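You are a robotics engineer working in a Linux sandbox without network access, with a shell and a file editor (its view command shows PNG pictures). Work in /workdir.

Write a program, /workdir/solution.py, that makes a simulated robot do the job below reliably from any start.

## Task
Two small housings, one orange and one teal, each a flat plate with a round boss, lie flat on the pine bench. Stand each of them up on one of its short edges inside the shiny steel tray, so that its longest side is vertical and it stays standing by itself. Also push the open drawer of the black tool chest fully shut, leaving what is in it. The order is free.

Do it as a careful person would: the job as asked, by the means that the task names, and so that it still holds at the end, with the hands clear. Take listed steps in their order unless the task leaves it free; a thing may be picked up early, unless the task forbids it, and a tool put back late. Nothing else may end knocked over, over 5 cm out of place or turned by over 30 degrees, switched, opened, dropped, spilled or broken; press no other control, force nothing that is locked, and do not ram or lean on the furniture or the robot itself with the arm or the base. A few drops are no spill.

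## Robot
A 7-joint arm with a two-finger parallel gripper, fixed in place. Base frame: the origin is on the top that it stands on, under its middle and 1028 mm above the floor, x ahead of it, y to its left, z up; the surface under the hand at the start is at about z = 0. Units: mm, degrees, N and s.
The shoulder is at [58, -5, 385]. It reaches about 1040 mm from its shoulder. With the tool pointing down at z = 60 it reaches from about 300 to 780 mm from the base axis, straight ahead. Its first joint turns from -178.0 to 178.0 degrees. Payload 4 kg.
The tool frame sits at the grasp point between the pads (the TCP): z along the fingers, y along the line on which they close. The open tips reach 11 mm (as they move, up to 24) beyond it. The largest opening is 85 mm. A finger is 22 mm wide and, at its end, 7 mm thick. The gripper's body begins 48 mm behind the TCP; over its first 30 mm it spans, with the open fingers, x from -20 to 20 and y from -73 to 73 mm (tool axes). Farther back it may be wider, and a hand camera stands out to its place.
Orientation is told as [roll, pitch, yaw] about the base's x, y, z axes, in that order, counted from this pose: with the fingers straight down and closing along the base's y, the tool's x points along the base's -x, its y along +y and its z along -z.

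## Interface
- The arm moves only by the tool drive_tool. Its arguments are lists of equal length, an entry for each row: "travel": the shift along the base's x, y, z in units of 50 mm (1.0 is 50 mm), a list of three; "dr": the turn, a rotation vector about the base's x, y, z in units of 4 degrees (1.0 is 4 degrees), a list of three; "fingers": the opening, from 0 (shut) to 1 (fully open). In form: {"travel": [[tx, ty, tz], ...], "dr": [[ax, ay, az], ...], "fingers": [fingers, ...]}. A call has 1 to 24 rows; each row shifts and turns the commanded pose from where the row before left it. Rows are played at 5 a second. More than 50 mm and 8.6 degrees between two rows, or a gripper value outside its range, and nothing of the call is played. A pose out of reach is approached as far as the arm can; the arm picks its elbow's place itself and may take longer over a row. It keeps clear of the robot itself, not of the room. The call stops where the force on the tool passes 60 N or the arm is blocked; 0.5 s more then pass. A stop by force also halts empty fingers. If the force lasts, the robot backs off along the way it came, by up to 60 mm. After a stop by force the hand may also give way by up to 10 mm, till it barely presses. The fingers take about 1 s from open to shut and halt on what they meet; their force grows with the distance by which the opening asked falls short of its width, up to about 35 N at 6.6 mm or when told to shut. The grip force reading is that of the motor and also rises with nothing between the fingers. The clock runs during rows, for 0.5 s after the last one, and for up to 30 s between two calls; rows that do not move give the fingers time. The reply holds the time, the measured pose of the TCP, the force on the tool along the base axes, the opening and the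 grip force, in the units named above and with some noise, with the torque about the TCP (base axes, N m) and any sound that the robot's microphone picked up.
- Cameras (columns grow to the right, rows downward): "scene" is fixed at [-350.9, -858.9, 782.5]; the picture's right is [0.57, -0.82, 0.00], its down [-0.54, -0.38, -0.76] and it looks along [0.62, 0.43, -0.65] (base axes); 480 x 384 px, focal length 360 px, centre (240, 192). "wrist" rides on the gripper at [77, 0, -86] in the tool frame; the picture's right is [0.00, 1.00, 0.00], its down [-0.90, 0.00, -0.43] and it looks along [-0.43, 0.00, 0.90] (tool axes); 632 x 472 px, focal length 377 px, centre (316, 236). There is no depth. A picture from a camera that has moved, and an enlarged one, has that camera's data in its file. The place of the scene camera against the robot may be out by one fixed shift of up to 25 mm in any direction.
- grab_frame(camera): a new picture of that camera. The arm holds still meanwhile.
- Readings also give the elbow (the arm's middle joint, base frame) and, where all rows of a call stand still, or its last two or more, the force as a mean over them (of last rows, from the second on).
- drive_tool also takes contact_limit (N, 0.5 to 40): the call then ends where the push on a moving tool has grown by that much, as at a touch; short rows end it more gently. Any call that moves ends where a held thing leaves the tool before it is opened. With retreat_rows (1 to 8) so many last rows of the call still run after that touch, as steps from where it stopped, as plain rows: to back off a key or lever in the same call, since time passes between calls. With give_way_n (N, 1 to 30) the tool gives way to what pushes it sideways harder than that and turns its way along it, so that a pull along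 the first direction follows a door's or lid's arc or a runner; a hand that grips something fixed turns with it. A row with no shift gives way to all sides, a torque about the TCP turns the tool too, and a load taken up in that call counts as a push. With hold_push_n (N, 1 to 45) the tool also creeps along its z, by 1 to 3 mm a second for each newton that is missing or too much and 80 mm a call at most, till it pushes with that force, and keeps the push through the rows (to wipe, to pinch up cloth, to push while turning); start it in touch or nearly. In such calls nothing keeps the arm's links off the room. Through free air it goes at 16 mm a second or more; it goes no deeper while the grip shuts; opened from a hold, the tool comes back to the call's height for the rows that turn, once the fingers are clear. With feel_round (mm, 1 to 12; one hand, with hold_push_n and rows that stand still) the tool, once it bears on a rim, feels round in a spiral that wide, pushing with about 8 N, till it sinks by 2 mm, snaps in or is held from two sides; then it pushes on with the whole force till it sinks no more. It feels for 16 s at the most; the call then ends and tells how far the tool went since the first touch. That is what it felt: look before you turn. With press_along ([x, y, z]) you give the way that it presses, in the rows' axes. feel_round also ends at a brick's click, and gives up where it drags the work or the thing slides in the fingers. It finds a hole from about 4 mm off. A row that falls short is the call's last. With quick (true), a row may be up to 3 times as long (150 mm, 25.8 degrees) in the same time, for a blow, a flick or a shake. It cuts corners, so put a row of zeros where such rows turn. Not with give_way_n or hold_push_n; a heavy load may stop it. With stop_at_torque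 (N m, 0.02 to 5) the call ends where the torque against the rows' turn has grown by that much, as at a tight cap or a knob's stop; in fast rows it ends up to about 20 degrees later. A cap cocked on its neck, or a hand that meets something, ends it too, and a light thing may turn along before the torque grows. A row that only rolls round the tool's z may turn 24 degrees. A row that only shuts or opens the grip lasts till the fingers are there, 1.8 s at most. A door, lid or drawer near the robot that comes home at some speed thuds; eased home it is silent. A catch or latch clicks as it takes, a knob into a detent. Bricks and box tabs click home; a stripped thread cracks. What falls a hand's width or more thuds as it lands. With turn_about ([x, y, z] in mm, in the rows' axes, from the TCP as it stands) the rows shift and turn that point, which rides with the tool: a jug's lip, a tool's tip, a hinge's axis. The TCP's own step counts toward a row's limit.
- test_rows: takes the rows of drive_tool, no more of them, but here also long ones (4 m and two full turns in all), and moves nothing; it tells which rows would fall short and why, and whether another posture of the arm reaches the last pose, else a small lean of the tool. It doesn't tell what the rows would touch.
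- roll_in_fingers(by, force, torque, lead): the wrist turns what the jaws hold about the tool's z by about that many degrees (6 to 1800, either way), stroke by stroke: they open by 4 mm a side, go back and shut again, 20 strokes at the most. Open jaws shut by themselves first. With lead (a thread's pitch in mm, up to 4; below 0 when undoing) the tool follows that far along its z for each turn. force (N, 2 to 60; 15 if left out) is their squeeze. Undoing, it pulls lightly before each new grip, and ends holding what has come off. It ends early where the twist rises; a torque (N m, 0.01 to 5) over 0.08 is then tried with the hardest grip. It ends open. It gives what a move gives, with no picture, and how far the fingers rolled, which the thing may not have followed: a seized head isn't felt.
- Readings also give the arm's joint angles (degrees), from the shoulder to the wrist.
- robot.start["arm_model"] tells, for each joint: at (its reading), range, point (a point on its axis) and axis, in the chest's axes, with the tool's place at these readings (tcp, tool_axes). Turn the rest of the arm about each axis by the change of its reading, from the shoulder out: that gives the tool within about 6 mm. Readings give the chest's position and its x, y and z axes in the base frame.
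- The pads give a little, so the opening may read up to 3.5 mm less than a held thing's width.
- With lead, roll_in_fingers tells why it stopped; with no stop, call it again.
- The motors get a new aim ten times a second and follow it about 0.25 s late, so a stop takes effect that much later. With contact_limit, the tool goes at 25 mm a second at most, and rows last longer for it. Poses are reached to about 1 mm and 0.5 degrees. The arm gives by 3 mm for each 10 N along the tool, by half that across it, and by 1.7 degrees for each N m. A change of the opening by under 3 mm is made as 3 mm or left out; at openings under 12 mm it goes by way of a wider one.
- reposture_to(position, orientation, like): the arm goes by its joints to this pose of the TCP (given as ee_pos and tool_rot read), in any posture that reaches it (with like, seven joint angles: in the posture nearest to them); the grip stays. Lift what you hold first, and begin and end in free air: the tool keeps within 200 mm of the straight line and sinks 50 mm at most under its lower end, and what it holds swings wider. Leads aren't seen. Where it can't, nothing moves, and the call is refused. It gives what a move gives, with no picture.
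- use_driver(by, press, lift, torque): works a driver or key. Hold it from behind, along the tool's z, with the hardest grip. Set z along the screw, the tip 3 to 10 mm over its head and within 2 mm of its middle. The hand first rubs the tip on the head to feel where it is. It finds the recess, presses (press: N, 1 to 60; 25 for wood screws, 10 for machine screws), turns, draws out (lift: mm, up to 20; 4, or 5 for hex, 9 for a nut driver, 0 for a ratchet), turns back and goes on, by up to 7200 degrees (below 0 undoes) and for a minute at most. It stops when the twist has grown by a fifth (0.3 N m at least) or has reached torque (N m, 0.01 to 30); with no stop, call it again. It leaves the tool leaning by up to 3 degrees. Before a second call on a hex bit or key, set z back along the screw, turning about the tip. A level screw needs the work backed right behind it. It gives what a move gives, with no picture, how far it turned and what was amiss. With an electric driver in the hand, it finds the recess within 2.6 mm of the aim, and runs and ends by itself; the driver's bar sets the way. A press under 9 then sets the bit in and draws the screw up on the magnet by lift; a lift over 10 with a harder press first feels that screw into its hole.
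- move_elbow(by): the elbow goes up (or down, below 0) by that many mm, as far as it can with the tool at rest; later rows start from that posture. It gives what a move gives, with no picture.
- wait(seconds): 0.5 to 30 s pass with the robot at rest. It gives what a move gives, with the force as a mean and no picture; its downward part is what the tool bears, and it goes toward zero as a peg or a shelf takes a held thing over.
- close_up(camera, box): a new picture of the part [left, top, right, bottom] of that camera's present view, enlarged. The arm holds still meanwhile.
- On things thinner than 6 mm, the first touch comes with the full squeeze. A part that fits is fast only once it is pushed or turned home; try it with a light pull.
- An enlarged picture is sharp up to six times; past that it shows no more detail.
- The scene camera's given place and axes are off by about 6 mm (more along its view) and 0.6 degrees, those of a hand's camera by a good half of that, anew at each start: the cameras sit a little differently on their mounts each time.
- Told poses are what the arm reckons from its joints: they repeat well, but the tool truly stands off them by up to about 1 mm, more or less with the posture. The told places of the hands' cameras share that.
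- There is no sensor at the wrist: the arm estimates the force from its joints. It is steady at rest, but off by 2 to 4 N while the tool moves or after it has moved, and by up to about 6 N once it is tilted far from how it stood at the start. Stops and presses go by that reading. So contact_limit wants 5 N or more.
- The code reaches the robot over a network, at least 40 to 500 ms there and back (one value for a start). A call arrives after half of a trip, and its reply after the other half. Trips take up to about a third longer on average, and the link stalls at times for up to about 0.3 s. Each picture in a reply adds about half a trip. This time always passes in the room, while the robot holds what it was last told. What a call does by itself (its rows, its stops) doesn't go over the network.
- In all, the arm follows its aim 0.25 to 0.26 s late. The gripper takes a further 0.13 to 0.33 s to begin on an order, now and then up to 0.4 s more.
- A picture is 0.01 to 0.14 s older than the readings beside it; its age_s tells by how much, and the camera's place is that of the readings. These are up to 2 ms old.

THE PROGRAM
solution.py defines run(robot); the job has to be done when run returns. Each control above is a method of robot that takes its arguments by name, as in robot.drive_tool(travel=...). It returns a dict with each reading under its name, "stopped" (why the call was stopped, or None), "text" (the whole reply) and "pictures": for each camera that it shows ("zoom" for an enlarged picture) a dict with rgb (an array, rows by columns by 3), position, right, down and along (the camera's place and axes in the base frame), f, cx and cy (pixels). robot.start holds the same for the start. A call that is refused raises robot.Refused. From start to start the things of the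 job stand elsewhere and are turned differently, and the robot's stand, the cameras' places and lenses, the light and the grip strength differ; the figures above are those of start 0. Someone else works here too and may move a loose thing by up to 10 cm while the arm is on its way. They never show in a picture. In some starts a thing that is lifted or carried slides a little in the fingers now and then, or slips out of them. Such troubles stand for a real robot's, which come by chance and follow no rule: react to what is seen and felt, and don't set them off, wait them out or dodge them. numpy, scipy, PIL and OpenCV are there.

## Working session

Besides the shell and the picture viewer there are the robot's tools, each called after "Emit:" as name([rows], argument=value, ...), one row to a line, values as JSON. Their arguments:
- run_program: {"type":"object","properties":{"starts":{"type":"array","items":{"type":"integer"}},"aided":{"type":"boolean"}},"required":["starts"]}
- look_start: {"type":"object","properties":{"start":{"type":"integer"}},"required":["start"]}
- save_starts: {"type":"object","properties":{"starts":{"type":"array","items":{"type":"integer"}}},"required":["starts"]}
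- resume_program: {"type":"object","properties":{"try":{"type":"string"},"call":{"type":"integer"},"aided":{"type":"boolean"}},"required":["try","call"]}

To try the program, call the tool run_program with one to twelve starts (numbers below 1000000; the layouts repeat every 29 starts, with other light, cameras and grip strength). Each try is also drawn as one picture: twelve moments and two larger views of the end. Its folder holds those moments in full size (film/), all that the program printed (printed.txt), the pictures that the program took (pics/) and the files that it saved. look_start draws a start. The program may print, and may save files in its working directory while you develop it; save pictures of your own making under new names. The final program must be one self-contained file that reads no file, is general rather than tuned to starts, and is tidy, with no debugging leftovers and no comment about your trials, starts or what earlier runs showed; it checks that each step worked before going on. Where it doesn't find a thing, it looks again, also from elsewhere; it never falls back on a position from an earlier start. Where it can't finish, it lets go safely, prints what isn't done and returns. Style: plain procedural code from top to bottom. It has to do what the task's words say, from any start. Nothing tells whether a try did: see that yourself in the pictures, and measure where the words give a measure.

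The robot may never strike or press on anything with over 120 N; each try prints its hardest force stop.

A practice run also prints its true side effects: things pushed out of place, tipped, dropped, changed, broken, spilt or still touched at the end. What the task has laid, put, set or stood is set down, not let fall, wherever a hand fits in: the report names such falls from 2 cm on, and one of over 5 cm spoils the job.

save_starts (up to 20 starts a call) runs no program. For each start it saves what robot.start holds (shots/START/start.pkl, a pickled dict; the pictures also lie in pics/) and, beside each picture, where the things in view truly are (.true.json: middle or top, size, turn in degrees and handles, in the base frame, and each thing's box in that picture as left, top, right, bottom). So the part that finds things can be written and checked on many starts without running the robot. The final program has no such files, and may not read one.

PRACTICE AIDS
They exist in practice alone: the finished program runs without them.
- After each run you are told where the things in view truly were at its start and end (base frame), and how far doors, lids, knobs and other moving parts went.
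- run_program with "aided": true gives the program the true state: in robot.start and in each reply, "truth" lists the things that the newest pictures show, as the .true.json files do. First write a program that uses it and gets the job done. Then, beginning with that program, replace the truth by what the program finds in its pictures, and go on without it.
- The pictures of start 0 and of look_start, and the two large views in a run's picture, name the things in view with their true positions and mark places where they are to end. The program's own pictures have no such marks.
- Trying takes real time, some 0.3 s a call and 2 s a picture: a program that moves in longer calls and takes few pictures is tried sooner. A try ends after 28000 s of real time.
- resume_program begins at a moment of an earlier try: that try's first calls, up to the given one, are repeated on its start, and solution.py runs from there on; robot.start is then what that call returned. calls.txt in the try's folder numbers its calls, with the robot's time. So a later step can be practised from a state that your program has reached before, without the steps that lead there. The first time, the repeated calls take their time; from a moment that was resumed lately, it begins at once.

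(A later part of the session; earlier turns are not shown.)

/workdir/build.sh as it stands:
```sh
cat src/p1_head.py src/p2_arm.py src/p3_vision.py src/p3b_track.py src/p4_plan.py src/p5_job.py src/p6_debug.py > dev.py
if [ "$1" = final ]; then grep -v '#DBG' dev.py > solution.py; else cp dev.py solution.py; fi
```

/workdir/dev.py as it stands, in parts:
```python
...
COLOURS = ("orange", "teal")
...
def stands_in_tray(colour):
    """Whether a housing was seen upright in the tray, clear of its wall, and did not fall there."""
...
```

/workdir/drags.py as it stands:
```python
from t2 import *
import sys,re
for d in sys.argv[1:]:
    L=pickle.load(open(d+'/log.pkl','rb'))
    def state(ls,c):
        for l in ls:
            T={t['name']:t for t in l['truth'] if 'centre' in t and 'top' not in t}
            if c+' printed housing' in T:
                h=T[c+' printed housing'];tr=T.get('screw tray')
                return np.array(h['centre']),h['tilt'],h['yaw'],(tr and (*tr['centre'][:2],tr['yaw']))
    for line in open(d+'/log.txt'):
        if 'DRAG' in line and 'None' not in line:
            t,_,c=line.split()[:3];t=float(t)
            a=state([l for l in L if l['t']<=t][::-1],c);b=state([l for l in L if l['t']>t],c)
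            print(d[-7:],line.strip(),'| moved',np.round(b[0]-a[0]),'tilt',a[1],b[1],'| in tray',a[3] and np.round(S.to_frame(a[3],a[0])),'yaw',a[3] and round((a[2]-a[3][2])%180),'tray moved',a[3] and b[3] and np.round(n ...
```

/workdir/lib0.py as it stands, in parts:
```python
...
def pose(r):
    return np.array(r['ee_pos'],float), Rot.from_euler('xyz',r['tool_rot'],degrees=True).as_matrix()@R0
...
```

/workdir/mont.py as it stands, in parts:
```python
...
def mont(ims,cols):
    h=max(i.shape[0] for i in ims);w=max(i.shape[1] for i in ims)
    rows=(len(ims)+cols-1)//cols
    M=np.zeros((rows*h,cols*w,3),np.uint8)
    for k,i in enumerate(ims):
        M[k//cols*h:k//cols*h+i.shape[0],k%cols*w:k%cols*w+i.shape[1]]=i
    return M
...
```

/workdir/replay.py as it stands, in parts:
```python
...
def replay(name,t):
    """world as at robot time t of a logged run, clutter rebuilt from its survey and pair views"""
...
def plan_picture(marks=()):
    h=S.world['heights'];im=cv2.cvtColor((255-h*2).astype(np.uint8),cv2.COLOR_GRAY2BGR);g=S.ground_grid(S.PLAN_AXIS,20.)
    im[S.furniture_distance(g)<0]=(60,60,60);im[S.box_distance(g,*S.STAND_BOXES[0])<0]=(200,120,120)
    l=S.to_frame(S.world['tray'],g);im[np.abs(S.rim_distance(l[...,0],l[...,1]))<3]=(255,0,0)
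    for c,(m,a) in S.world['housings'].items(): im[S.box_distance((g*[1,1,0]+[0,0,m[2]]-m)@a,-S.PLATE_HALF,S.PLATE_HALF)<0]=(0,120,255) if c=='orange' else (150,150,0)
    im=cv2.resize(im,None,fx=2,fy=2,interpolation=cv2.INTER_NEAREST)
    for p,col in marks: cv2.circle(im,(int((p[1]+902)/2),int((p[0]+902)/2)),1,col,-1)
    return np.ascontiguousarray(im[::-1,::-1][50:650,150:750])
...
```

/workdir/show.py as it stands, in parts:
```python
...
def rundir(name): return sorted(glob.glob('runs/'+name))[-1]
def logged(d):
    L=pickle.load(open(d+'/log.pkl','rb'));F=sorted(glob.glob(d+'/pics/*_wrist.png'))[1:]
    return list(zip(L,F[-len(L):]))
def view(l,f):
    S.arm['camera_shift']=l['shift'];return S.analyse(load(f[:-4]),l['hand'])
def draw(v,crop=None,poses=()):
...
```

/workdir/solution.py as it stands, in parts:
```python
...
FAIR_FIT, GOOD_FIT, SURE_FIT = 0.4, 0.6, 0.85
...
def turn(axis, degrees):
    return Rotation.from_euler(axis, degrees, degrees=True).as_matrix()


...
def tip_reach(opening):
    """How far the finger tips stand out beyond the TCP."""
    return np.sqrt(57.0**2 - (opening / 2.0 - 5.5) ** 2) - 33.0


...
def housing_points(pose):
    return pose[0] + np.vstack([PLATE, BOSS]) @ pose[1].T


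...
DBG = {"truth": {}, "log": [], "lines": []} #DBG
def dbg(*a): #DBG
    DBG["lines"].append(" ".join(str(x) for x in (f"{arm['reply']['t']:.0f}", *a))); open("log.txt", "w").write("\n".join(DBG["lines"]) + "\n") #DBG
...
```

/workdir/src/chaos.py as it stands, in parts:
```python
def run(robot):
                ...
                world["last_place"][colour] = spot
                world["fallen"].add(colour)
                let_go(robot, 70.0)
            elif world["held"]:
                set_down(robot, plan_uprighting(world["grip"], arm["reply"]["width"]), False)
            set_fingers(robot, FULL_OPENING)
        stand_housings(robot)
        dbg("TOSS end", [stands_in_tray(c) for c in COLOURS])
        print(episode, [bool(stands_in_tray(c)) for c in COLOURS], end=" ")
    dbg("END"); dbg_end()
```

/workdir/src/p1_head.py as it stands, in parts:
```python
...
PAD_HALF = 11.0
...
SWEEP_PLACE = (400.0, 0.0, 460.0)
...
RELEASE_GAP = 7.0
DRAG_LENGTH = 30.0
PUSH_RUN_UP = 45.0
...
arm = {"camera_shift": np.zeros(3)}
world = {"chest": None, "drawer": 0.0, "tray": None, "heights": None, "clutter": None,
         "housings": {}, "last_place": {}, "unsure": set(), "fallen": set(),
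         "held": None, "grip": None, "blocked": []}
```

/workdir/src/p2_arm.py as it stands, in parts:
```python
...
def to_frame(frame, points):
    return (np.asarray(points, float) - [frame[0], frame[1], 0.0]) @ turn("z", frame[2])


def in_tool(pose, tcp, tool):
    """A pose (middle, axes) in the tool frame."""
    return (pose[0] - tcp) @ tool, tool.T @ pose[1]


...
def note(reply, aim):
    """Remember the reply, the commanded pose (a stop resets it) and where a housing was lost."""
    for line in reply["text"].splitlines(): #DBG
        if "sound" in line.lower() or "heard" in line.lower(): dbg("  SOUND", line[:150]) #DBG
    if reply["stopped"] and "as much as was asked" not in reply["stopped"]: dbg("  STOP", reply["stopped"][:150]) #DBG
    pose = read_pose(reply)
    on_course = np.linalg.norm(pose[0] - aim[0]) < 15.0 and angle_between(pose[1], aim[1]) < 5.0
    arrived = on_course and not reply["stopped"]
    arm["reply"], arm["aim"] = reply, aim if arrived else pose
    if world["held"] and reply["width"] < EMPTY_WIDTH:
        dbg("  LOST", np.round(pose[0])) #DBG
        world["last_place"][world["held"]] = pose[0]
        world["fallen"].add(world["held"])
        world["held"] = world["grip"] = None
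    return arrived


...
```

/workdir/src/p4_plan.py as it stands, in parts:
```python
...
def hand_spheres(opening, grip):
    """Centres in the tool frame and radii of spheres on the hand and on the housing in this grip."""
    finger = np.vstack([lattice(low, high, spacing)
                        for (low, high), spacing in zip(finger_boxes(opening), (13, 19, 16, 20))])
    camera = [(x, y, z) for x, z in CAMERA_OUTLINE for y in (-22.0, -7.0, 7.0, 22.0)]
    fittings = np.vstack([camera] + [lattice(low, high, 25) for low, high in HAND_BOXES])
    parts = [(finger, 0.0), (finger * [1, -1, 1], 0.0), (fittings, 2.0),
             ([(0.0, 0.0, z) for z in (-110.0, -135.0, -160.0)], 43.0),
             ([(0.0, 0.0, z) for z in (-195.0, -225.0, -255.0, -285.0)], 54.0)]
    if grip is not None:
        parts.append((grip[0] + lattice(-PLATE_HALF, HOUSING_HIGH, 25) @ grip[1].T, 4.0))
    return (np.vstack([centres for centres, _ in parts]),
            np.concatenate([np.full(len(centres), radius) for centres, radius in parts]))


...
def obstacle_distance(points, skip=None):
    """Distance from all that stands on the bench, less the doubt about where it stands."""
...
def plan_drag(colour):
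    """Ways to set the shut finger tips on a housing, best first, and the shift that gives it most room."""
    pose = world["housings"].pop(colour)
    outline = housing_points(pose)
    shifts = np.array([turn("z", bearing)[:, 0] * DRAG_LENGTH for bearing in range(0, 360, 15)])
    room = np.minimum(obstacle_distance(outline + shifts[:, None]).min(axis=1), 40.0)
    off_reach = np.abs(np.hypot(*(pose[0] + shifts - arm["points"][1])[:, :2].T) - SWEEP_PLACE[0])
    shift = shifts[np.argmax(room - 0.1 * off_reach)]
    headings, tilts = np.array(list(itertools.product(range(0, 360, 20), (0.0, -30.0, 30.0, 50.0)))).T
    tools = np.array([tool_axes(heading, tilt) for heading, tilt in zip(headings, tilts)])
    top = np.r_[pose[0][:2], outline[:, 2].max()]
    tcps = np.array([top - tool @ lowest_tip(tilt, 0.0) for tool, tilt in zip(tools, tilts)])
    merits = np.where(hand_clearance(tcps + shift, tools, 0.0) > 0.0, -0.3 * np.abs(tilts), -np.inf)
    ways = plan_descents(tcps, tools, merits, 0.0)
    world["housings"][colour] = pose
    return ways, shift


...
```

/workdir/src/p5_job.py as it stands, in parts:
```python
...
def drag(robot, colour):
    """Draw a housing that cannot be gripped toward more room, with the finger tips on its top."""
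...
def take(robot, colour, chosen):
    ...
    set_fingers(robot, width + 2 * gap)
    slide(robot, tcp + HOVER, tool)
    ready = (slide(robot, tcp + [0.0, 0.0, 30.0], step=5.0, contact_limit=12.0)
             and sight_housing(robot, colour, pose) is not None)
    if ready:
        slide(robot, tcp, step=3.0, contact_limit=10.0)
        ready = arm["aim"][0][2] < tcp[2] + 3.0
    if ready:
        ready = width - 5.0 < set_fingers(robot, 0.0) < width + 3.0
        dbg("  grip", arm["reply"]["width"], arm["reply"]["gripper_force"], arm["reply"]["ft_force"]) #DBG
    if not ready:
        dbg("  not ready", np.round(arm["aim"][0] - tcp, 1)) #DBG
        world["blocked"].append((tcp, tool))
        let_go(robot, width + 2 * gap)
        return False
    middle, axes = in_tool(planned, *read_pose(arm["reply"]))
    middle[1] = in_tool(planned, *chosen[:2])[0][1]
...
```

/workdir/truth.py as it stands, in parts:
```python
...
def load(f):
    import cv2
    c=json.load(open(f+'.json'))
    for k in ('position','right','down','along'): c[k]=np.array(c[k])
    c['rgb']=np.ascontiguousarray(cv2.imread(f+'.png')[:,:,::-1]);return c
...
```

```bash
cd /workdir && cat > edit.py <<'EOF'
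def sub(path, old, new):
    s = open(path).read()
    assert s.count(old) == 1, (path, old, s.count(old))
    open(path, "w").write(s.replace(old, new))
EOF
python3 - <<'EOF'
from edit import sub
sub("src/p4_plan.py", '''    """Centres in the tool frame and radii of spheres on the hand and on the housing in this grip."""''',
 '''    """Centres in the tool frame and radii of spheres on the hand, between its tips and on what it grips."""''')
sub("src/p4_plan.py", '''    camera = [(x, y, z)''', '''    between = [(x, y, tip_reach(opening)) for x in (-PAD_HALF, PAD_HALF) for y in np.linspace(-0.5, 0.5, 13) * opening]
    camera = [(x, y, z)''')
sub("src/p4_plan.py", '''(finger * [1, -1, 1], 0.0), (fittings, 2.0),''', '''(finger * [1, -1, 1], 0.0), (between, 0.0), (fittings, 2.0),''')
sub("src/p4_plan.py", '''    outline = housing_points(pose)
    shifts = np.array([turn("z", bearing)[:, 0] * DRAG_LENGTH for bearing in range(0, 360, 15)])
    room = np.minimum(obstacle_distance(outline + shifts[:, None]).min(axis=1), 40.0)
    off_reach = np.abs(np.hypot(*(pose[0] + shifts - arm["points"][1])[:, :2].T) - SWEEP_PLACE[0])
    shift = shifts[np.argmax(room - 0.1 * off_reach)]
''', '''    shifts = np.array([turn("z", bearing)[:, 0] * DRAG_LENGTH for bearing in range(0, 360, 15)])
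    room = np.minimum(obstacle_distance(pose[0] + shifts), 2.0 * obstacle_distance(pose[0] + shifts / 2.0))
    off_reach = np.abs(np.hypot(*(pose[0] + shifts - arm["points"][1])[:, :2].T) - SWEEP_PLACE[0])
    shift = shifts[np.argmax(np.minimum(room, 120.0) - 0.1 * off_reach)]
''')
sub("src/p4_plan.py", "top = np.r_[pose[0][:2], outline[:, 2].max()]", "top = np.r_[pose[0][:2], housing_points(pose)[:, 2].max()]")
sub("src/p1_head.py", "DRAG_LENGTH = 30.0", "DRAG_LENGTH = 35.0")
sub("src/p5_job.py", "< width + 3.0", "< width + 1.5")
EOF
grep -h "  grip" runs/01[3-6]*/log.txt | awk '{print $3}' | sort -n | uniq -c | tr '\n' ';'; sh build.sh; python3 lint.py solution.py | tail -1; cat replay.py | head -40
```

```text
      2 19.8;      3 20.0;      5 22.8;      1 23.1;      8 39.9;     66 40.0;      6 40.1;     29 40.2;     39 49.9;      6 50.0;      2 50.1;      2 50.2;long []
from show import *
np.set_printoptions(suppress=True,linewidth=200)
def replay(name,t):
    """world as at robot time t of a logged run, clutter rebuilt from its survey and pair views"""
    d=rundir(name);s=startof(d);P=logged(d)
    S.load_arm(pickle.load(open(f'shots/{s%29}/start.pkl','rb')));S.world.update(heights=None,clutter=None)
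    sh=P[6][0]['shift'];S.world.update(P[5][0]['world']);S.map_clutter([view(dict(l,shift=sh),f) for l,f in P[:5]])
    for k,(l,f) in enumerate(P[:-1]):
        if k>8 and l['t']<=t+.5 and 1<l['t']-P[k-1][0]['t']<2.5 and 160<l['hand'][0][2]<280:
            S.world.update(P[k+1][0]['world']);S.map_clutter([view(*P[k-1]),view(l,f)])
    l=min((l for l,f in P),key=lambda l:abs(l['t']-t));S.world.update(l['world']);S.world['blocked']=[]
    S.arm['reply']={'joint angles':l['q'],'t':l['t'],'width':l['hand'][2]};S.arm['aim']=l['hand'][:2]
    return l
def plan_picture(marks=()):
    h=S.world['heights'];im=cv2.cvtColor((255-h*2).astype(np.uint8),cv2.COLOR_GRAY2BGR);g=S.ground_grid(S.PLAN_AXIS,20.)
    im[S.furniture_distance(g)<0]=(60,60,60);im[S.box_distance(g,*S.STAND_BOXES[0])<0]=(200,120,120)
    l=S.to_frame(S.world['tray'],g);im[np.abs(S.rim_distance(l[...,0],l[...,1]))<3]=(255,0,0)
    for c,(m,a) in S.world['housings'].items(): im[S.box_distance((g*[1,1,0]+[0,0,m[2]]-m)@a,-S.PLATE_HALF,S.PLATE_HALF)<0]=(0,120,255) if c=='orange' else (150,150,0)
    im=cv2.resize(im,None,fx=2,fy=2,interpolation=cv2.INTER_NEAREST)
    for p,col in marks: cv2.circle(im,(int((p[1]+902)/2),int((p[0]+902)/2)),1,col,-1)
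    return np.ascontiguousarray(im[::-1,::-1][50:650,150:750])
def why(colour):
    pose=S.world['housings'][colour]
    for tcp,tool,width in S.grip_options(pose):
        grip=S.in_tool(pose,tcp,tool)
        if abs(grip[1][1,0])>.5 or width<25 or abs(tool[2,0])<.4: continue
        room=S.hand_clearance(tcp[None],tool[None],width+12,None,colour)[0];above=S.hand_clearance((tcp+S.HOVER)[None],tool[None],85.)[0]
        q=S.find_postures((tcp+S.HOVER)[None],tool[None])[0];w=S.plan_strokes((tcp+S.HOVER)[None],tcp[None],tool[None],np.zeros(1))
        H=S.world['housings'];S.world['housings']={k:v for k,v in H.items() if k!=colour};n=len(S.plan_uprighting(grip,width));S.world['housings']=H
        print(round(np.degrees(np.arcsin(tool[2,0]))),'toward',np.round(tool[:2,2],1),'room',round(room),round(above),'postures',len(q),'strokes',len(w),'settings',n)
if __name__=='__main__':
    ims=[]
    for name,t,c in (('013_start13',141,'teal'),('013_start13',178,'teal'),('013_start8',125,'orange'),('013_start8',168,'orange')):
        replay(name,t);print(name,t,np.round(S.world['housings'][c][0]));why(c);ims.append(plan_picture())
    cv2.imwrite('v/a.png',mont(ims,2))
```

```bash
cd /workdir && python3 - <<'EOF'
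from edit import sub
sub("src/chaos.py", '''end=" ")
''', '''end=" ")
        if not all(stands_in_tray(c) for c in COLOURS):
            break
''')
EOF
cat > odd2.sh <<'EOF'
for d in "$@"; do echo "== $d"; grep -E "DRAG|TOSS [ot]|take|LOST|REFUSED|not |route None|STOP|rim 0\.[0-6]|False_" $d/log.txt | grep -v "left the tool" | sed -E 's/REFUSED.*/REFUSED/; s/; the commanded pose.*//; s/  +/ /g; s/ ?\[ ?/ [/g; s/\.0\b//g; s/\. / /g; s/\.\]/]/g; s/orange/o/; s/teal/t/' | cut -c1-100 | tr '\n' '|' | cut -c1-1500; echo; done
EOF
sh build.sh; cat dev.py src/chaos.py > solution.py
```

```text
(no output)
```

Emit:
run_program(starts=[3,1,5,9,12,16], aided=true)

```text
start 3: the program ran to its end; ended at 800 s after 327 calls; force stops 0; side effects: none; picture: runs/017_start3/film.png
truly, at the start (base frame, mm): orange printed housing middle [236.0, -157.0, 10.0], turned 171.0 degrees; screw tray top [270.0, -410.0, 4.0], turned 180.0 degrees; teal printed housing middle [146.0, -271.0, 10.0], turned 40.0 degrees; tool chest tape drawer middle [283.0, -880.0, 38.0], slid to 120.0 (shut 0.0, open 242.0); tape measure middle [450.0, -250.0, 33.0], turned -150.0 degrees; screw tray middle [270.0, -410.0, 20.0], turned 180.0 degrees; red tape roll middle [241.0, -610.0, 30.0], turned -88.0 degrees
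truly, at the end (base frame, mm): orange printed housing middle [220.0, -405.0, 29.0], turned 174.0 degrees; screw tray top [270.0, -411.0, 4.0], turned -179.0 degrees; teal printed housing middle [318.0, -412.0, 29.0], turned -141.0 degrees; tool chest tape drawer middle [403.0, -880.0, 38.0], slid to 0.0 (shut 0.0, open 242.0); screw tray middle [270.0, -411.0, 20.0], turned -179.0 degrees; tape measure middle [450.0, -250.0, 33.0], turned -150.0 degrees
truly, parts that move: tool chest tape drawer slides from 0 (shut) to 242 (open) mm: 120 at the start, -0 to 120 on the way, 0 at the end; tool chest wrench drawer slides from 0 (shut) to 242 (open) mm: 0 at the start, 0 to 0 on the way, 0 at the end; tool chest bit drawer slides from 0 (shut) to 242 (open) mm: 0 at the start, 0 to 0 on the way, 0 at the end; tool chest socket drawer slides from 0 (shut) to 242 (open) mm: 0 at the start, 0 to 0 on the way, 0 at the end; tool chest driver drawer slides from 0 (shut) to 242 (open) mm: 0 at the start, 0 to 0 on the way, 0 at the end
0 [True, True] 1 [True, True] 2 [True, True] 3 [True, True]

start 1: the program ran to its end; ended at 659 s after 262 calls; force stops 0; side effects: none; picture: runs/017_start1/film.png
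truly, at the start (base frame, mm): orange printed housing middle [308.0, -8.0, 10.0], turned -10.0 degrees; screw tray top [552.0, -99.0, 4.0], turned -135.0 degrees; teal printed housing middle [314.0, 102.0, 10.0], turned -74.0 degrees; tool chest tape drawer middle [893.0, -422.0, 38.0], slid to 120.0 (shut 0.0, open 242.0); blue tape roll middle [598.0, 277.0, 390.0], turned -48.0 degrees; spanner middle [582.0, 351.0, 491.0], turned -147.0 degrees; yellow tape roll middle [429.0, 445.0, 390.0], turned -45.0 degrees; rubber mallet middle [637.0, 297.0, 626.0], turned -136.0 degrees; tape measure middle [565.0, 142.0, 33.0], turned -105.0 degrees; pliers middle [354.0, 294.0, 8.0], turned -125.0 degrees
truly, at the end (base frame, mm): orange printed housing middle [582.0, -69.0, 29.0], turned 32.0 degrees; screw tray top [552.0, -99.0, 4.0], turned -135.0 degrees; teal printed housing middle [517.0, -132.0, 29.0], turned -148.0 degrees; tool chest tape drawer middle [978.0, -337.0, 38.0], slid to -0.0 (shut 0.0, open 242.0); screw tray middle [552.0, -99.0, 20.0], turned -135.0 degrees; tape measure middle [565.0, 142.0, 33.0], turned -105.0 degrees; blue tape roll middle [598.0, 277.0, 390.0], turned -48.0 degrees; pliers middle [354.0, 294.0, 8.0], turned -125.0 degrees
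truly, parts that move: tool chest tape drawer slides from 0 (shut) to 242 (open) mm: 120 at the start, 0 to 120 on the way, -0 at the end; tool chest bit drawer slides from 0 (shut) to 242 (open) mm: 0 at the start, 0 to 0 on the way, 0 at the end; tool chest wrench drawer slides from 0 (shut) to 242 (open) mm: 0 at the start, 0 to 0 on the way, 0 at the end; tool chest driver drawer slides from 0 (shut) to 242 (open) mm: 0 at the start, 0 to 0 on the way, 0 at the end; tool chest socket drawer slides from 0 (shut) to 242 (open) mm: 0 at the start, 0 to 0 on the way, 0 at the end
0 [True, True] 1 [True, True] 2 [True, True] 3 [True, True]

start 5: the program ran to its end; ended at 1318 s after 475 calls; force stops 0; side effects: none; picture: runs/017_start5/film.png
truly, at the start (base frame, mm): orange printed housing middle [388.0, -28.0, 10.0], turned -123.0 degrees; screw tray top [516.0, -64.0, 4.0], turned -135.0 degrees; teal printed housing middle [436.0, 152.0, 10.0], turned 28.0 degrees; tool chest tape drawer middle [858.0, -386.0, 38.0], slid to 120.0 (shut 0.0, open 242.0); red tape roll middle [637.0, -225.0, 30.0], turned -43.0 degrees; screw tray middle [516.0, -64.0, 20.0], turned -135.0 degrees; orange tape roll middle [688.0, -286.0, 30.0], turned -46.0 degrees; forty grit flap disc middle [751.0, -172.0, 26.0], turned -44.0 degrees; yellow tape roll middle [744.0, -337.0, 30.0], turned -46.0 degrees
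truly, at the end (base frame, mm): orange printed housing middle [478.0, -97.0, 29.0], turned -141.0 degrees; screw tray top [516.0, -64.0, 4.0], turned -135.0 degrees; teal printed housing middle [549.0, -33.0, 29.0], turned -123.0 degrees; tool chest tape drawer middle [943.0, -301.0, 38.0], slid to 0.0 (shut 0.0, open 242.0); tape measure middle [530.0, 177.0, 33.0], turned -105.0 degrees; screw tray middle [516.0, -64.0, 20.0], turned -135.0 degrees; pliers middle [318.0, 329.0, 8.0], turned -125.0 degrees
truly, parts that move: tool chest tape drawer slides from 0 (shut) to 242 (open) mm: 120 at the start, -0 to 120 on the way, 0 at the end; tool chest driver drawer slides from 0 (shut) to 242 (open) mm: 0 at the start, 0 to 0 on the way, 0 at the end; tool chest bit drawer slides from 0 (shut) to 242 (open) mm: 0 at the start, 0 to 0 on the way, 0 at the end; tool chest wrench drawer slides from 0 (shut) to 242 (open) mm: 0 at the start, 0 to 0 on the way, 0 at the end; tool chest socket drawer slides from 0 (shut) to 242 (open) mm: 0 at the start, 0 to 0 on the way, 0 at the end; tool chest lid turns from 0 (shut) to 80 (open) degrees: -0 at the start, -0 to -0 on the way, -0 at the end
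0 [True, True] 1 [True, True] 2 [True, True] 3 [True, True]

start 9: the program ran to its end; ended at 1012 s after 422 calls; force stops 0; side effects: none; picture: runs/017_start9/film.png
truly, at the start (base frame, mm): orange printed housing middle [295.0, 231.0, 10.0], turned -21.0 degrees; screw tray top [445.0, 7.0, 4.0], turned -135.0 degrees; teal printed housing middle [265.0, 128.0, 10.0], turned 10.0 degrees; tool chest tape drawer middle [787.0, -316.0, 38.0], slid to 120.0 (shut 0.0, open 242.0); tape measure middle [459.0, 248.0, 33.0], turned -105.0 degrees; screw tray middle [445.0, 7.0, 20.0], turned -135.0 degrees
truly, at the end (base frame, mm): orange printed housing middle [454.0, 41.0, 29.0], turned -27.0 degrees; screw tray top [446.0, 8.0, 4.0], turned -135.0 degrees; teal printed housing middle [424.0, -15.0, 29.0], turned -49.0 degrees; tool chest tape drawer middle [872.0, -231.0, 38.0], slid to 0.0 (shut 0.0, open 242.0); screw tray middle [446.0, 8.0, 20.0], turned -135.0 degrees; tape measure middle [459.0, 248.0, 33.0], turned -105.0 degrees
truly, parts that move: tool chest tape drawer slides from 0 (shut) to 242 (open) mm: 120 at the start, -0 to 120 on the way, 0 at the end; tool chest wrench drawer slides from 0 (shut) to 242 (open) mm: 0 at the start, 0 to 0 on the way, 0 at the end; tool chest bit drawer slides from 0 (shut) to 242 (open) mm: 0 at the start, 0 to 0 on the way, 0 at the end; tool chest socket drawer slides from 0 (shut) to 242 (open) mm: 0 at the start, 0 to 0 on the way, 0 at the end; tool chest driver drawer slides from 0 (shut) to 242 (open) mm: 0 at the start, 0 to 0 on the way, 0 at the end; tool chest lid turns from 0 (shut) to 80 (open) degrees: -0 at the start, -0 to -0 on the way, -0 at the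 end
0 [True, True] 1 [True, True] 2 [True, True] 3 [True, True]

start 12: the program ran to its end; ended at 1208 s after 544 calls; force stops 0; side effects: none; picture: runs/017_start12/film.png
truly, at the start (base frame, mm): orange printed housing middle [326.0, 240.0, 10.0], turned -125.0 degrees; screw tray top [481.0, -28.0, 4.0], turned -135.0 degrees; teal printed housing middle [293.0, 108.0, 10.0], turned 105.0 degrees; tool chest tape drawer middle [823.0, -351.0, 38.0], slid to 120.0 (shut 0.0, open 242.0); nine millimeter hex socket middle [735.0, -167.0, 262.0], turned -46.0 degrees; red tape roll middle [602.0, -190.0, 30.0], turned -43.0 degrees; orange tape roll middle [653.0, -251.0, 30.0], turned -46.0 degrees; screw tray middle [481.0, -28.0, 20.0], turned -135.0 degrees; yellow tape roll middle [708.0, -302.0, 30.0], turned -46.0 degrees; forty grit flap disc middle [716.0, -137.0, 26.0], turned -44.0 degrees; tool chest socket drawer middle [912.0, -262.0, 254.0], slid to 0.0 (shut 0.0, open 242.0); tool chest wrench drawer middle [912.0, -262.0, 204.0], slid to 0.0 (shut 0.0, open 242.0); tool chest lid middle [948.0, -226.0, 362.0], turned to -0.0 degrees (shut 0.0, open 80.0)
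truly, at the end (base frame, mm): orange printed housing middle [451.0, -54.0, 29.0], turned -96.0 degrees; screw tray top [481.0, -28.0, 4.0], turned -135.0 degrees; teal printed housing middle [508.0, 2.0, 29.0], turned -167.0 degrees; tool chest tape drawer middle [908.0, -266.0, 38.0], slid to 0.0 (shut 0.0, open 242.0); screw tray middle [481.0, -28.0, 20.0], turned -135.0 degrees; tape measure middle [495.0, 212.0, 33.0], turned -105.0 degrees; blue tape roll middle [528.0, 347.0, 390.0], turned -48.0 degrees; teal tape roll middle [470.0, 404.0, 390.0], turned -43.0 degrees
truly, parts that move: tool chest tape drawer slides from 0 (shut) to 242 (open) mm: 120 at the start, -0 to 120 on the way, 0 at the end; tool chest socket drawer slides from 0 (shut) to 242 (open) mm: 0 at the start, 0 to 0 on the way, 0 at the end; tool chest wrench drawer slides from 0 (shut) to 242 (open) mm: 0 at the start, 0 to 0 on the way, 0 at the end; tool chest lid turns from 0 (shut) to 80 (open) degrees: -0 at the start, -0 to -0 on the way, -0 at the end; tool chest driver drawer slides from 0 (shut) to 242 (open) mm: 0 at the start, 0 to 0 on the way, 0 at the end; tool chest bit drawer slides from 0 (shut) to 242 (open) mm: 0 at the start, 0 to 0 on the way, 0 at the end
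0 [True, True] 1 [True, True] 2 [True, True] 3 [True, True]

start 16: the program ran to its end; ended at 1400 s after 573 calls; force stops 0; side effects: none; picture: runs/017_start16/film.png
truly, at the start (base frame, mm): orange printed housing middle [605.0, 188.0, 10.0], turned 114.0 degrees; screw tray top [481.0, -28.0, 4.0], turned -135.0 degrees; teal printed housing middle [375.0, 47.0, 10.0], turned 164.0 degrees; tool chest tape drawer middle [823.0, -351.0, 38.0], slid to 120.0 (shut 0.0, open 242.0); tape measure middle [495.0, 212.0, 33.0], turned -105.0 degrees; screw tray middle [481.0, -28.0, 20.0], turned -135.0 degrees; red tape roll middle [602.0, -190.0, 30.0], turned -43.0 degrees
truly, at the end (base frame, mm): orange printed housing middle [504.0, -4.0, 29.0], turned -137.0 degrees; screw tray top [481.0, -29.0, 4.0], turned -135.0 degrees; teal printed housing middle [449.0, -58.0, 29.0], turned -88.0 degrees; tool chest tape drawer middle [908.0, -266.0, 38.0], slid to 0.0 (shut 0.0, open 242.0); screw tray middle [481.0, -29.0, 20.0], turned -135.0 degrees; tape measure middle [495.0, 212.0, 33.0], turned -105.0 degrees; pliers middle [283.0, 364.0, 8.0], turned -125.0 degrees
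truly, parts that move: tool chest tape drawer slides from 0 (shut) to 242 (open) mm: 120 at the start, 0 to 120 on the way, 0 at the end; tool chest wrench drawer slides from 0 (shut) to 242 (open) mm: 0 at the start, 0 to 0 on the way, 0 at the end; tool chest bit drawer slides from 0 (shut) to 242 (open) mm: 0 at the start, 0 to 0 on the way, 0 at the end; tool chest socket drawer slides from 0 (shut) to 242 (open) mm: 0 at the start, 0 to 0 on the way, 0 at the end; tool chest driver drawer slides from 0 (shut) to 242 (open) mm: 0 at the start, 0 to 0 on the way, 0 at the end; tool chest lid turns from 0 (shut) to 80 (open) degrees: -0 at the start, -0 to -0 on the way, -0 at the end
0 [True, True] 1 [True, True] 2 [True, True] 3 [True, True]
```

```bash
cd /workdir; sh odd2.sh runs/017*; python3 drags.py runs/017*
```

```text
== runs/017_start1
89 take o 40 11 55|115 TOSS o [-47 -41 75]|141 take o 40 6 0|203 take o 40 11 55|226 take o 40 11 55|299 take t 40 11 55|381 take t 40 11 -35|405 TOSS t [-64 -36 75]|428 take t 50 11 0|496 take t 40 11 55|567 take o 40 11 15|623 take t 40 11 15|

== runs/017_start12
80 take o 50 11 -15|96 LOST [354 215 162]|120 take o 50 11 -15|126 not ready [0 0 30]|156 take o 50 11 -15|179 rim 0.51|210 take o 40 11 50|274 take t 40 11 55|291 LOST [325 98 111]|308 take t 40 11 55|373 take t 40 11 15|392 TOSS t [-64 -39 75]|418 take t 40 6 -45|480 take o 40 11 -15|504 TOSS o [-49 -19 75]|529 take o 50 11 -35|600 take o 20 11 -45|613 LOST [326 88 83]|645 take o 20 11 55|659 LOST [328 71 95]|692 take t 40 11 0|757 take t 40 11 55|825 take o 20 11 55|845 LOST [415 79 183]|864 take o 40 11 0|887 LOST [370 233 100]|900 take o 50 11 15|922 LOST [398 170 158]|941 take o 40 11 0|968 LOST [398 188 80]|989 take o 40 11 55|1058 take t 40 11 15|1082 TOSS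 t [52 -18 75]|1108 take t 40 11 15|1165 take t 40 11 55|

== runs/017_start16
95 take o 40 11 15|117 TOSS o [-61 -43 75]|149 take o 40 6 -35|213 take t 40 11 15|220 not ready [0 0 30]|241 take t 40 11 15|295 take t 40 11 55|314 LOST [353 55 127]|355 take t 40 11 55|374 LOST [369 75 175]|388 take t 40 11 45|460 take t 20 11 15|475 LOST [448 -55 126]|536 DRAG t 142 [-30 -18 0] 0|567 take t 50 6 0|622 take t 40 11 55|700 take o 40 11 -35|726 TOSS o [-59 27 75]|750 DRAG o 155 [34 9 0] 0|778 take o 50 11 0|850 take o 40 11 55|876 rim 0.3|949 take t 40 11 -35|976 TOSS t [63 24 75]|1004 DRAG t 8 [-25 -25 0] 50|1034 take t 50 6 0|1098 take t 20 11 -35|1160 take t 20 11 -40|1176 LOST [469 -47 117]|1203 DRAG t 159 [-0 -35 0] 0|1230 take t 50 6 15|1316 take t 40 11 55|1331 LOST [346 -194 68]|1347 take t 40 11 55|

== runs/017_start3
93 take o 40 11 -35|116 TOSS o [52 -22 75]|149 take o 40 6 -35|155 not ready [0 0 30]|186 take o 40 11 0|257 take o 40 11 55|326 take t 40 11 55|397 take t 40 11 -15|420 TOSS t [-61 -36 75]|443 DRAG t 237 [30 17 0] 0|473 take t 40 6 -35|539 take o 40 11 0|557 TOSS o [-57 22 75]|582 DRAG o 234 [9 -34 0] 0|614 take o 40 11 0|667 take t 40 11 0|696 TOSS t [-52 -41 75]|724 DRAG t 251 [30 17 0] 0|760 take t 40 11 0|

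== runs/017_start5
96 take o 40 6 55|123 TOSS o [-50 -42 75]|155 DRAG o 247 [0 35 0] 0|188 take o 50 11 0|263 take o 40 11 55|286 LOST [451 -345 106]|343 take t 40 11 0|378 LOST [422 167 160]|403 take t 40 11 50|482 take o 40 11 55|563 take t 40 11 15|594 TOSS t [-56 -17 75]|622 take t 50 11 15|684 take t 40 11 -45|761 take o 40 11 -45|835 take o 40 11 -15|859 TOSS o [-56 -15 75]|883 DRAG o 204 [35 0 0] 0|915 take o 50 11 0|990 take o 40 11 55|1071 take t 20 11 15|1102 TOSS t [58 19 75]|1140 DRAG t 142 [-9 -34 0] 0|1178 take t 40 6 0|1247 take t 40 11 55|

== runs/017_start9
87 take o 40 11 50|110 TOSS o [57 -19 75]|134 take o 40 11 0|201 take o 40 11 50|274 take t 40 11 55|342 take t 40 11 15|366 TOSS t [49 30 75]|394 take t 20 6 50|463 take o 40 11 -35|526 take o 20 11 15|547 TOSS o [55 -37 75]|569 take o 50 11 -40|586 DRAG o 193 [9 -34 0] 0|613 take o 20 11 0|686 take o 20 11 55|762 take t 20 11 -15|782 TOSS t [53 -34 75]|809 DRAG t 0 [9 -34 0] None|823 DRAG t 0 [9 -34 0] None|846 DRAG t 8 [9 -34 0] -30|890 take t 20 11 0|946 take t 20 11 55|972 rim 0.57|

start16 536 DRAG teal 142 [-30. -18.   0.] 0 | moved [-31. -18.   0.] tilt 180 180 | in tray [-27.  21.  14.] yaw 114 tray moved [0. 0. 0.]
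start16 750 DRAG orange 155 [34.  9.  0.] 0 | moved [33.  9.  0.] tilt 180 180 | in tray [ 20. -31.  14.] yaw 150 tray moved [0. 0. 0.]
start16 1004 DRAG teal 8 [-25. -25.   0.] 50 | moved [-25. -26.   0.] tilt 90 90 | in tray [-31. -33.  24.] yaw 17 tray moved [ 0. -1.  0.]
start16 1203 DRAG teal 159 [ -0. -35.   0.] 0 | moved [ -1. -35.   0.] tilt 0 0 | in tray [ -0. -34.  14.] yaw 89 tray moved [ 0. -1.  0.]
_start3 443 DRAG teal 237 [30. 17.  0.] 0 | moved [30. 18.  0.] tilt 180 180 | in tray [52.  5. 14.] yaw 60 tray moved [0. 0. 0.]
_start3 582 DRAG orange 234 [  9. -34.   0.] 0 | moved [  9. -33.   0.] tilt 90 90 | in tray [ 61. -23.  29.] yaw 147 tray moved [0. 0. 0.]
_start3 724 DRAG teal 251 [30. 17.  0.] 0 | moved [30. 18.  0.] tilt 90 90 | in tray [43. 44. 29.] yaw 84 tray moved [0. 0. 0.]
_start5 155 DRAG orange 247 [ 0. 35.  0.] 0 | moved [115. -54.   4.] tilt 0 180 | in tray [  65. -116.   10.] yaw 12 tray moved [0. 0. 0.]
_start5 883 DRAG orange 204 [35.  0.  0.] 0 | moved [ 35.  -3. -10.] tilt 90 180 | in tray [ 52. -32.  24.] yaw 39 tray moved [0. 0. 0.]
_start5 1140 DRAG teal 142 [ -9. -34.   0.] 0 | moved [-10. -33.   0.] tilt 180 180 | in tray [-60. -25.  14.] yaw 89 tray moved [ 0. -1.  0.]
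_start9 586 DRAG orange 193 [  9. -34.   0.] 0 | moved [ 10. -33.   0.] tilt 90 90 | in tray [-59. -13.  24.] yaw 111 tray moved [0. 0. 0.]
_start9 846 DRAG teal 8 [  9. -34.   0.] -30 | moved [  9. -34.   0.] tilt 90 90 | in tray [-52.  -4.  24.] yaw 69 tray moved [0. 0. 0.]
```

```bash
cd /workdir && awk '$1>=284 && $1<=345' runs/017_start5/log.txt | cut -c1-130 | grep -v route; echo; awk '$1>=440 && $1<=484' runs/017_start5/log.txt | cut -c1-130| grep -v route; echo; awk '$1>=788 && $1<=847' runs/017_start9/log.txt | cut -c1-130| grep -v route; python3 - <<'EOF'
from replay import *
ims=[]
l=replay('017_start9',809);print({c:np.round(S.to_frame(S.world['tray'],p[0])) for c,p in S.world['housings'].items()})
ims.append(cv2.resize(plan_picture(),(632,632))[:472])
P=logged(rundir('017_start9'));l,f=min(P,key=lambda p:abs(p[0]['t']-800));ims.append(draw(view(l,f),None,l['world']['housings'].values()))
P=logged(rundir('017_start5'))
for t in (297,312):
    l,f=min(P,key=lambda p:abs(p[0]['t']-t));ims.append(draw(view(l,f),None,l['world']['housings'].values()));print(l['t'],[x['centre'] for x in l['truth'] if x['name'].startswith('orange printed')])
cv2.imwrite('v/a.png',mont(ims,2))
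EOF
```

```text
286   LOST [ 451. -345.  106.]
293   no way None
307 orange flat-down err [-10.1   8.    0. ] -16.8 tilt 180 180.0 1.0
313 tray err [-0.5  2. ] 0.2 1.0
313 orange flat-down err [-10.3   9.1   0. ] -16.8 tilt 180 180.0 0.96
313 ROUND teal
334 teal flat err [1.8 1.5 0. ] -1.0 tilt 0 0.0 1.05
343 take teal 40.0 11.0 0
343 teal flat err [-0.7  1.4  0. ] -0.6 tilt 0 0.0 1.06 sight [-2.5 -0.   0. ]

457 tray err [-11.  -11.5] -0.2 0.61
457 orange flat-down err [-11.    4.4   0. ] -15.8 tilt 180 180.0 0.97
457 teal stand err [ 108.  -185.8   19. ] 16.6 tilt 0 90.0 1.02
457 ROUND orange
471 tray err [ 3.5 -1.5] -0.9 1.0
471 orange flat-down err [-8.1  5.5  0. ] -16.6 tilt 180 180.0 1.0
471 teal stand err [ 110.5 -185.6   19. ] 14.2 tilt 0 90.0 0.82
482 take orange 40.0 11.0 55
482 orange flat-down err [-8.5  6.6  0. ] -16.6 tilt 180 180.0 1.0 sight [-0.4  1.1  0. ]

790 ROUND teal
803 tray err [0.5 1.5] 1.2 1.0
803 orange stand err [0.3 0.5 0. ] -4.0 tilt 90 90.0 1.0
803 teal edge err [-0.7  0.3  0. ] 0.1 tilt 90 90.0 0.93
809 DRAG teal 0 [  9. -34.   0.] None
816 tray err [1. 2.] 0.6 1.0
816 orange stand err [0.9 0.6 0. ] -4.5 tilt 90 90.0 1.01
816 teal edge err [-0.1  0.1  0. ] 0.1 tilt 90 90.0 0.89
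823 DRAG teal 0 [  9. -34.   0.] None
830 tray err [0.5 2. ] 0.9 1.0
830 orange stand err [0.7 0.6 0. ] -3.9 tilt 90 90.0 1.02
830 teal edge err [-0.2  0.2  0. ] 0.1 tilt 90 90.0 0.89
846 DRAG teal 8 [  9. -34.   0.] -30
{'orange': array([28., 19., 29.]), 'teal': array([54.,  2., 24.])}
304.1 []
312.9 []
```

View /workdir/v/a.png

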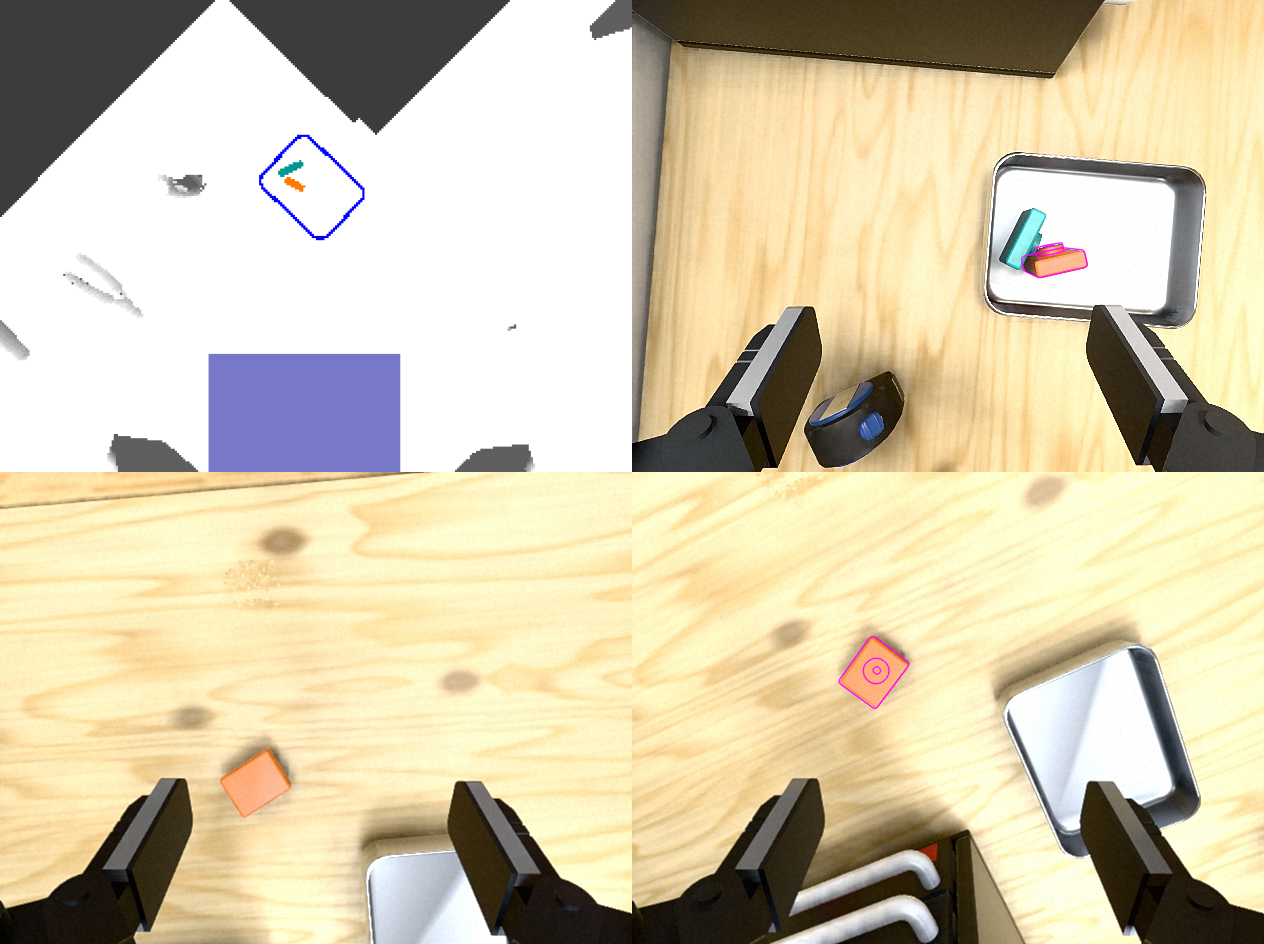

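```bash
cd /workdir && sh build.sh final && python3 lint.py solution.py; grep -n -i -E "dbg|report\(|truth|pickle|open\(" solution.py; wc -l solution.py; sed -n '/^# -* the housings/,$p' solution.py | sed -n '/^def find_housing/,$p'; head -20 runs/015_start57/calls.txt | cut -c1-160; grep -i -E "left the tool|thud" runs/015_start57/calls.txt | cut -c1-250
```

```text
undefined set()
unused ['run']
dup set()
long []
1463 solution.py
def find_housing(robot, colour):
    """Seek a housing round its last place, in the tray and all over the bench. True if seen well."""
    place = world["last_place"].get(colour, world["tray"])
    inspect(robot, place)
    if colour not in world["housings"] and np.linalg.norm(place[:2] - world["tray"][:2]) > 60.0:
        inspect(robot, world["tray"])
    if colour not in world["housings"]:
        survey(robot)
    if colour not in world["housings"]:
        return False
    if colour in world["unsure"]:
        inspect(robot, world["last_place"][colour], (15.0, -15.0, 30.0))
    elif np.linalg.norm(world["last_place"][colour][:2] - place[:2]) > 60.0:
        inspect(robot, world["last_place"][colour])
    return colour in world["housings"] and colour not in world["unsure"]


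def sight_housing(robot, colour, expected):
    """From close above: the housing's pose, or None if it does not lie as expected."""
    views = [look(robot)]
    pose, score = fit_rim(views, colour, rough_poses(views, colour, [expected], GROUND_SHIFTS, 1), ON_THE_GROUND)
    in_place = np.linalg.norm(pose[0] - expected[0]) < 9.0 and angle_between(pose[1], expected[1]) < 8.0
    return pose if in_place and score > FAIR_FIT else None


def let_go(robot, opening):
    """Open the fingers and lift them clear."""
    world["held"] = world["grip"] = None
    set_fingers(robot, opening)
    slide(robot, arm["aim"][0] + HOVER, step=12.0)


def touch_down(robot, tcp, leeway):
    """Lower the tool till something bears it or its load. True if that was within leeway of the plan."""
    if slide(robot, tcp + [0.0, 0.0, 14.0], step=5.0, contact_limit=10.0):
        slide(robot, tcp - [0.0, 0.0, 12.0], step=1.2, contact_limit=6.0)
    return arm["aim"][0][2] < tcp[2] + leeway


def drag(robot, colour):
    """Draw a housing that cannot be gripped toward more room, with the finger tips on its top."""
    set_fingers(robot, 0.0)
    ways, shift = plan_drag(colour)
    end = reach(robot, ways)
    if end is not None:
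        if touch_down(robot, end[0], 8.0) and arm["reply"]["stopped"]:
            slide(robot, arm["aim"][0] - [0.0, 0.0, 1.0])
            slide(robot, arm["aim"][0] + shift, step=3.0, contact_limit=20.0)
        slide(robot, arm["aim"][0] + HOVER, step=12.0)


def take(robot, colour, chosen):
    """From above the chosen grip: take a housing and lift it. True if it is in the fingers."""
    tcp, tool, width, gap = chosen
    planned = world["housings"][colour]
    pose = sight_housing(robot, colour, planned)
    if pose is None:
        world["blocked"].append((tcp, tool))
        return False
    tcp = tcp + (pose[0] - planned[0]) / 2.0
    set_fingers(robot, width + 2 * gap)
    slide(robot, tcp + HOVER, tool)
    ready = (slide(robot, tcp + [0.0, 0.0, 30.0], step=5.0, contact_limit=12.0)
             and sight_housing(robot, colour, pose) is not None)
    if ready:
        slide(robot, tcp, step=3.0, contact_limit=10.0)
        ready = arm["aim"][0][2] < tcp[2] + 3.0
    if ready:
        ready = width - 5.0 < set_fingers(robot, 0.0) < width + 1.5
    if not ready:
        world["blocked"].append((tcp, tool))
        let_go(robot, width + 2 * gap)
        return False
    middle, axes = in_tool(planned, *read_pose(arm["reply"]))
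    middle[1] = in_tool(planned, *chosen[:2])[0][1]
    world["held"], world["grip"] = colour, (middle, axes)
    world["fallen"].discard(colour)
    del world["housings"][colour]
    slide(robot, arm["aim"][0] + HOVER, step=10.0)
    return world["held"] is not None


def has_slid(view):
    """Whether the housing clearly sits otherwise in the fingers than known; if so, note how."""
    tcp, tool, _ = view["hand"]
    expected = from_tool(world["grip"], tcp, tool)
    pose, score = fit_held(view, world["held"], expected)
    slid = np.linalg.norm(pose[0] - expected[0]) > 5.5 or angle_between(pose[1], expected[1]) > 3.5
    if slid and score > SURE_FIT:
        world["grip"] = in_tool(pose, tcp, tool)
    return slid and score > SURE_FIT


def set_down(robot, ways, check):
    """Carry the held housing along the best way and leave it there, if all is as planned."""
    colour = world["held"]
    end = reach(robot, ways)
    if end is None:
        return
    goal = from_tool(world["grip"], *end)
    in_tray = floor_height(goal[0]) > 0.0
    if check:
        view = look(robot)
        if has_slid(view):
            return
        if in_tray and rim_clarity([view], world["tray"]) < 0.7:
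            inspect(robot, world["tray"])
            return
    landed = touch_down(robot, end[0], 10.0 if in_tray else 40.0)
    if world["held"] and landed:
        world["housings"][colour], world["last_place"][colour] = goal, goal[0]
        world["unsure"].add(colour)
        let_go(robot, arm["reply"]["width"] + 2 * RELEASE_GAP)
        return
    if world["held"]:
        world["blocked"].append(end)
    slide(robot, end[0] + HOVER, step=12.0)


def move_housing(robot, colour):
    """One go at a housing: stand it in the tray, or lay it where it can be taken better."""
    before = world["housings"][colour]
    direct, others = plan_grips(colour)
    chosen = reach(robot, direct) or reach(robot, others)
    if chosen is None:
        world["blocked"] = []
        drag(robot, colour)
    elif take(robot, colour, chosen):
        has_slid(look(robot))
    for attempt in range(9):
        if not world["held"]:
            break
        grip, width = world["grip"], arm["reply"]["width"]
        ways = plan_uprighting(grip, width) if attempt < 6 else []
        set_down(robot, ways or plan_setting(grip, *staging_poses(before), width + 2 * RELEASE_GAP), attempt < 3)
    if world["held"]:
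        world["last_place"][colour] = arm["aim"][0]
        touch_down(robot, np.r_[arm["aim"][0][:2], 15.0], 0.0)
        let_go(robot, arm["reply"]["width"] + 2 * RELEASE_GAP)
    set_fingers(robot, FULL_OPENING)


def stand_housings(robot):
    """Work on the housings by turns till a look shows each of them standing in the tray."""
    turns = dict.fromkeys(COLOURS, 0)
    for _ in range(ROUNDS):
        todo = [colour for colour in COLOURS if not stands_in_tray(colour)]
        if not todo:
            return
        colour = min(todo, key=turns.get)
        turns[colour] += 1
        for _ in range(3):
            if not find_housing(robot, colour) or stands_in_tray(colour):
                break
            move_housing(robot, colour)
        else:
            find_housing(robot, colour)


def run(robot):
    load_arm(robot.start)
    outward = (arm["aim"][0] - arm["points"][1])[:2]
    outward *= min(1.0, SWEEP_PLACE[0] / np.linalg.norm(outward))
    slide(robot, np.r_[arm["points"][1][:2] + outward, SWEEP_PLACE[2]], step=35.0)
    if not survey(robot):
        print("Nothing is done: the tool chest was not found.")
        return

    drawer_shut = shut_drawer(robot)
    if world["tray"] is None:
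        survey(robot)
    if world["tray"] is not None:
        stand_housings(robot)
    drawer_shut = drawer_shut or shut_drawer(robot)

    left = [f"the {colour} housing does not stand in the tray" for colour in COLOURS if not stands_in_tray(colour)]
    if not drawer_shut:
        left.append("the drawer was not seen shut")
    print("Not done: " + "; ".join(left) + "." if left else "Done: drawer shut, both housings stand in the tray.")
1 1.5 s drive_tool
2 5.9 s reposture_to
3 10.2 s reposture_to
4 10.3 s grab_frame
5 12.9 s reposture_to
6 12.9 s grab_frame
7 15.4 s reposture_to
8 15.5 s grab_frame
9 18.0 s reposture_to
10 18.1 s grab_frame
11 20.4 s reposture_to
12 20.5 s grab_frame
13 29.3 s reposture_to
14 31.8 s reposture_to
15 34.3 s reposture_to
16 36.9 s reposture_to
17 37.0 s grab_frame
18 38.5 s drive_tool
19 38.5 s grab_frame
20 42.1 s drive_tool
```

```bash
cd /workdir && python3 - <<'EOF'
from edit import sub
sub("src/p5_job.py", '''    return arm["aim"][0][2] < tcp[2] + leeway''', '''    return bool(arm["reply"]["stopped"]) and arm["aim"][0][2] < tcp[2] + leeway''')
sub("src/p5_job.py", '''"""Lower the tool till something bears it or its load. True if that was within leeway of the plan."""''',
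 '''"""Lower the tool toward tcp till it feels a touch. True if that came no more than leeway too high."""''')
sub("src/p5_job.py", ''' 8.0) and arm["reply"]["stopped"]:''', ''' 8.0):''')
sub("src/p5_job.py", '''        world["blocked"] = []
        drag(robot, colour)''', '''        print(f"No grip fits the {colour} housing where it lies; drawing it toward more room.")
        world["blocked"] = []
        drag(robot, colour)''')
sub("src/p5_job.py", '''    if slid and score > SURE_FIT:
        world["grip"] = in_tool(pose, tcp, tool)
        dbg("  SLID") #DBG
    return slid and score > SURE_FIT''', '''    if not slid or score <= SURE_FIT:
        return False
    print(f"The {world['held']} housing has slid in the fingers.")
    dbg("  SLID") #DBG
    world["grip"] = in_tool(pose, tcp, tool)
    return True''')
sub("src/p2_arm.py", '''        world["last_place"][world["held"]] = pose[0]
''', '''        print(f"The {world['held']} housing has slipped out of the fingers.")
        world["last_place"][world["held"]] = pose[0]
''')
EOF
sh build.sh final && python3 lint.py solution.py && grep -c -i "dbg" solution.py; cp solution.py v/solution_018.py
```

```text
undefined set()
unused ['run']
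dup set()
long []
0
```

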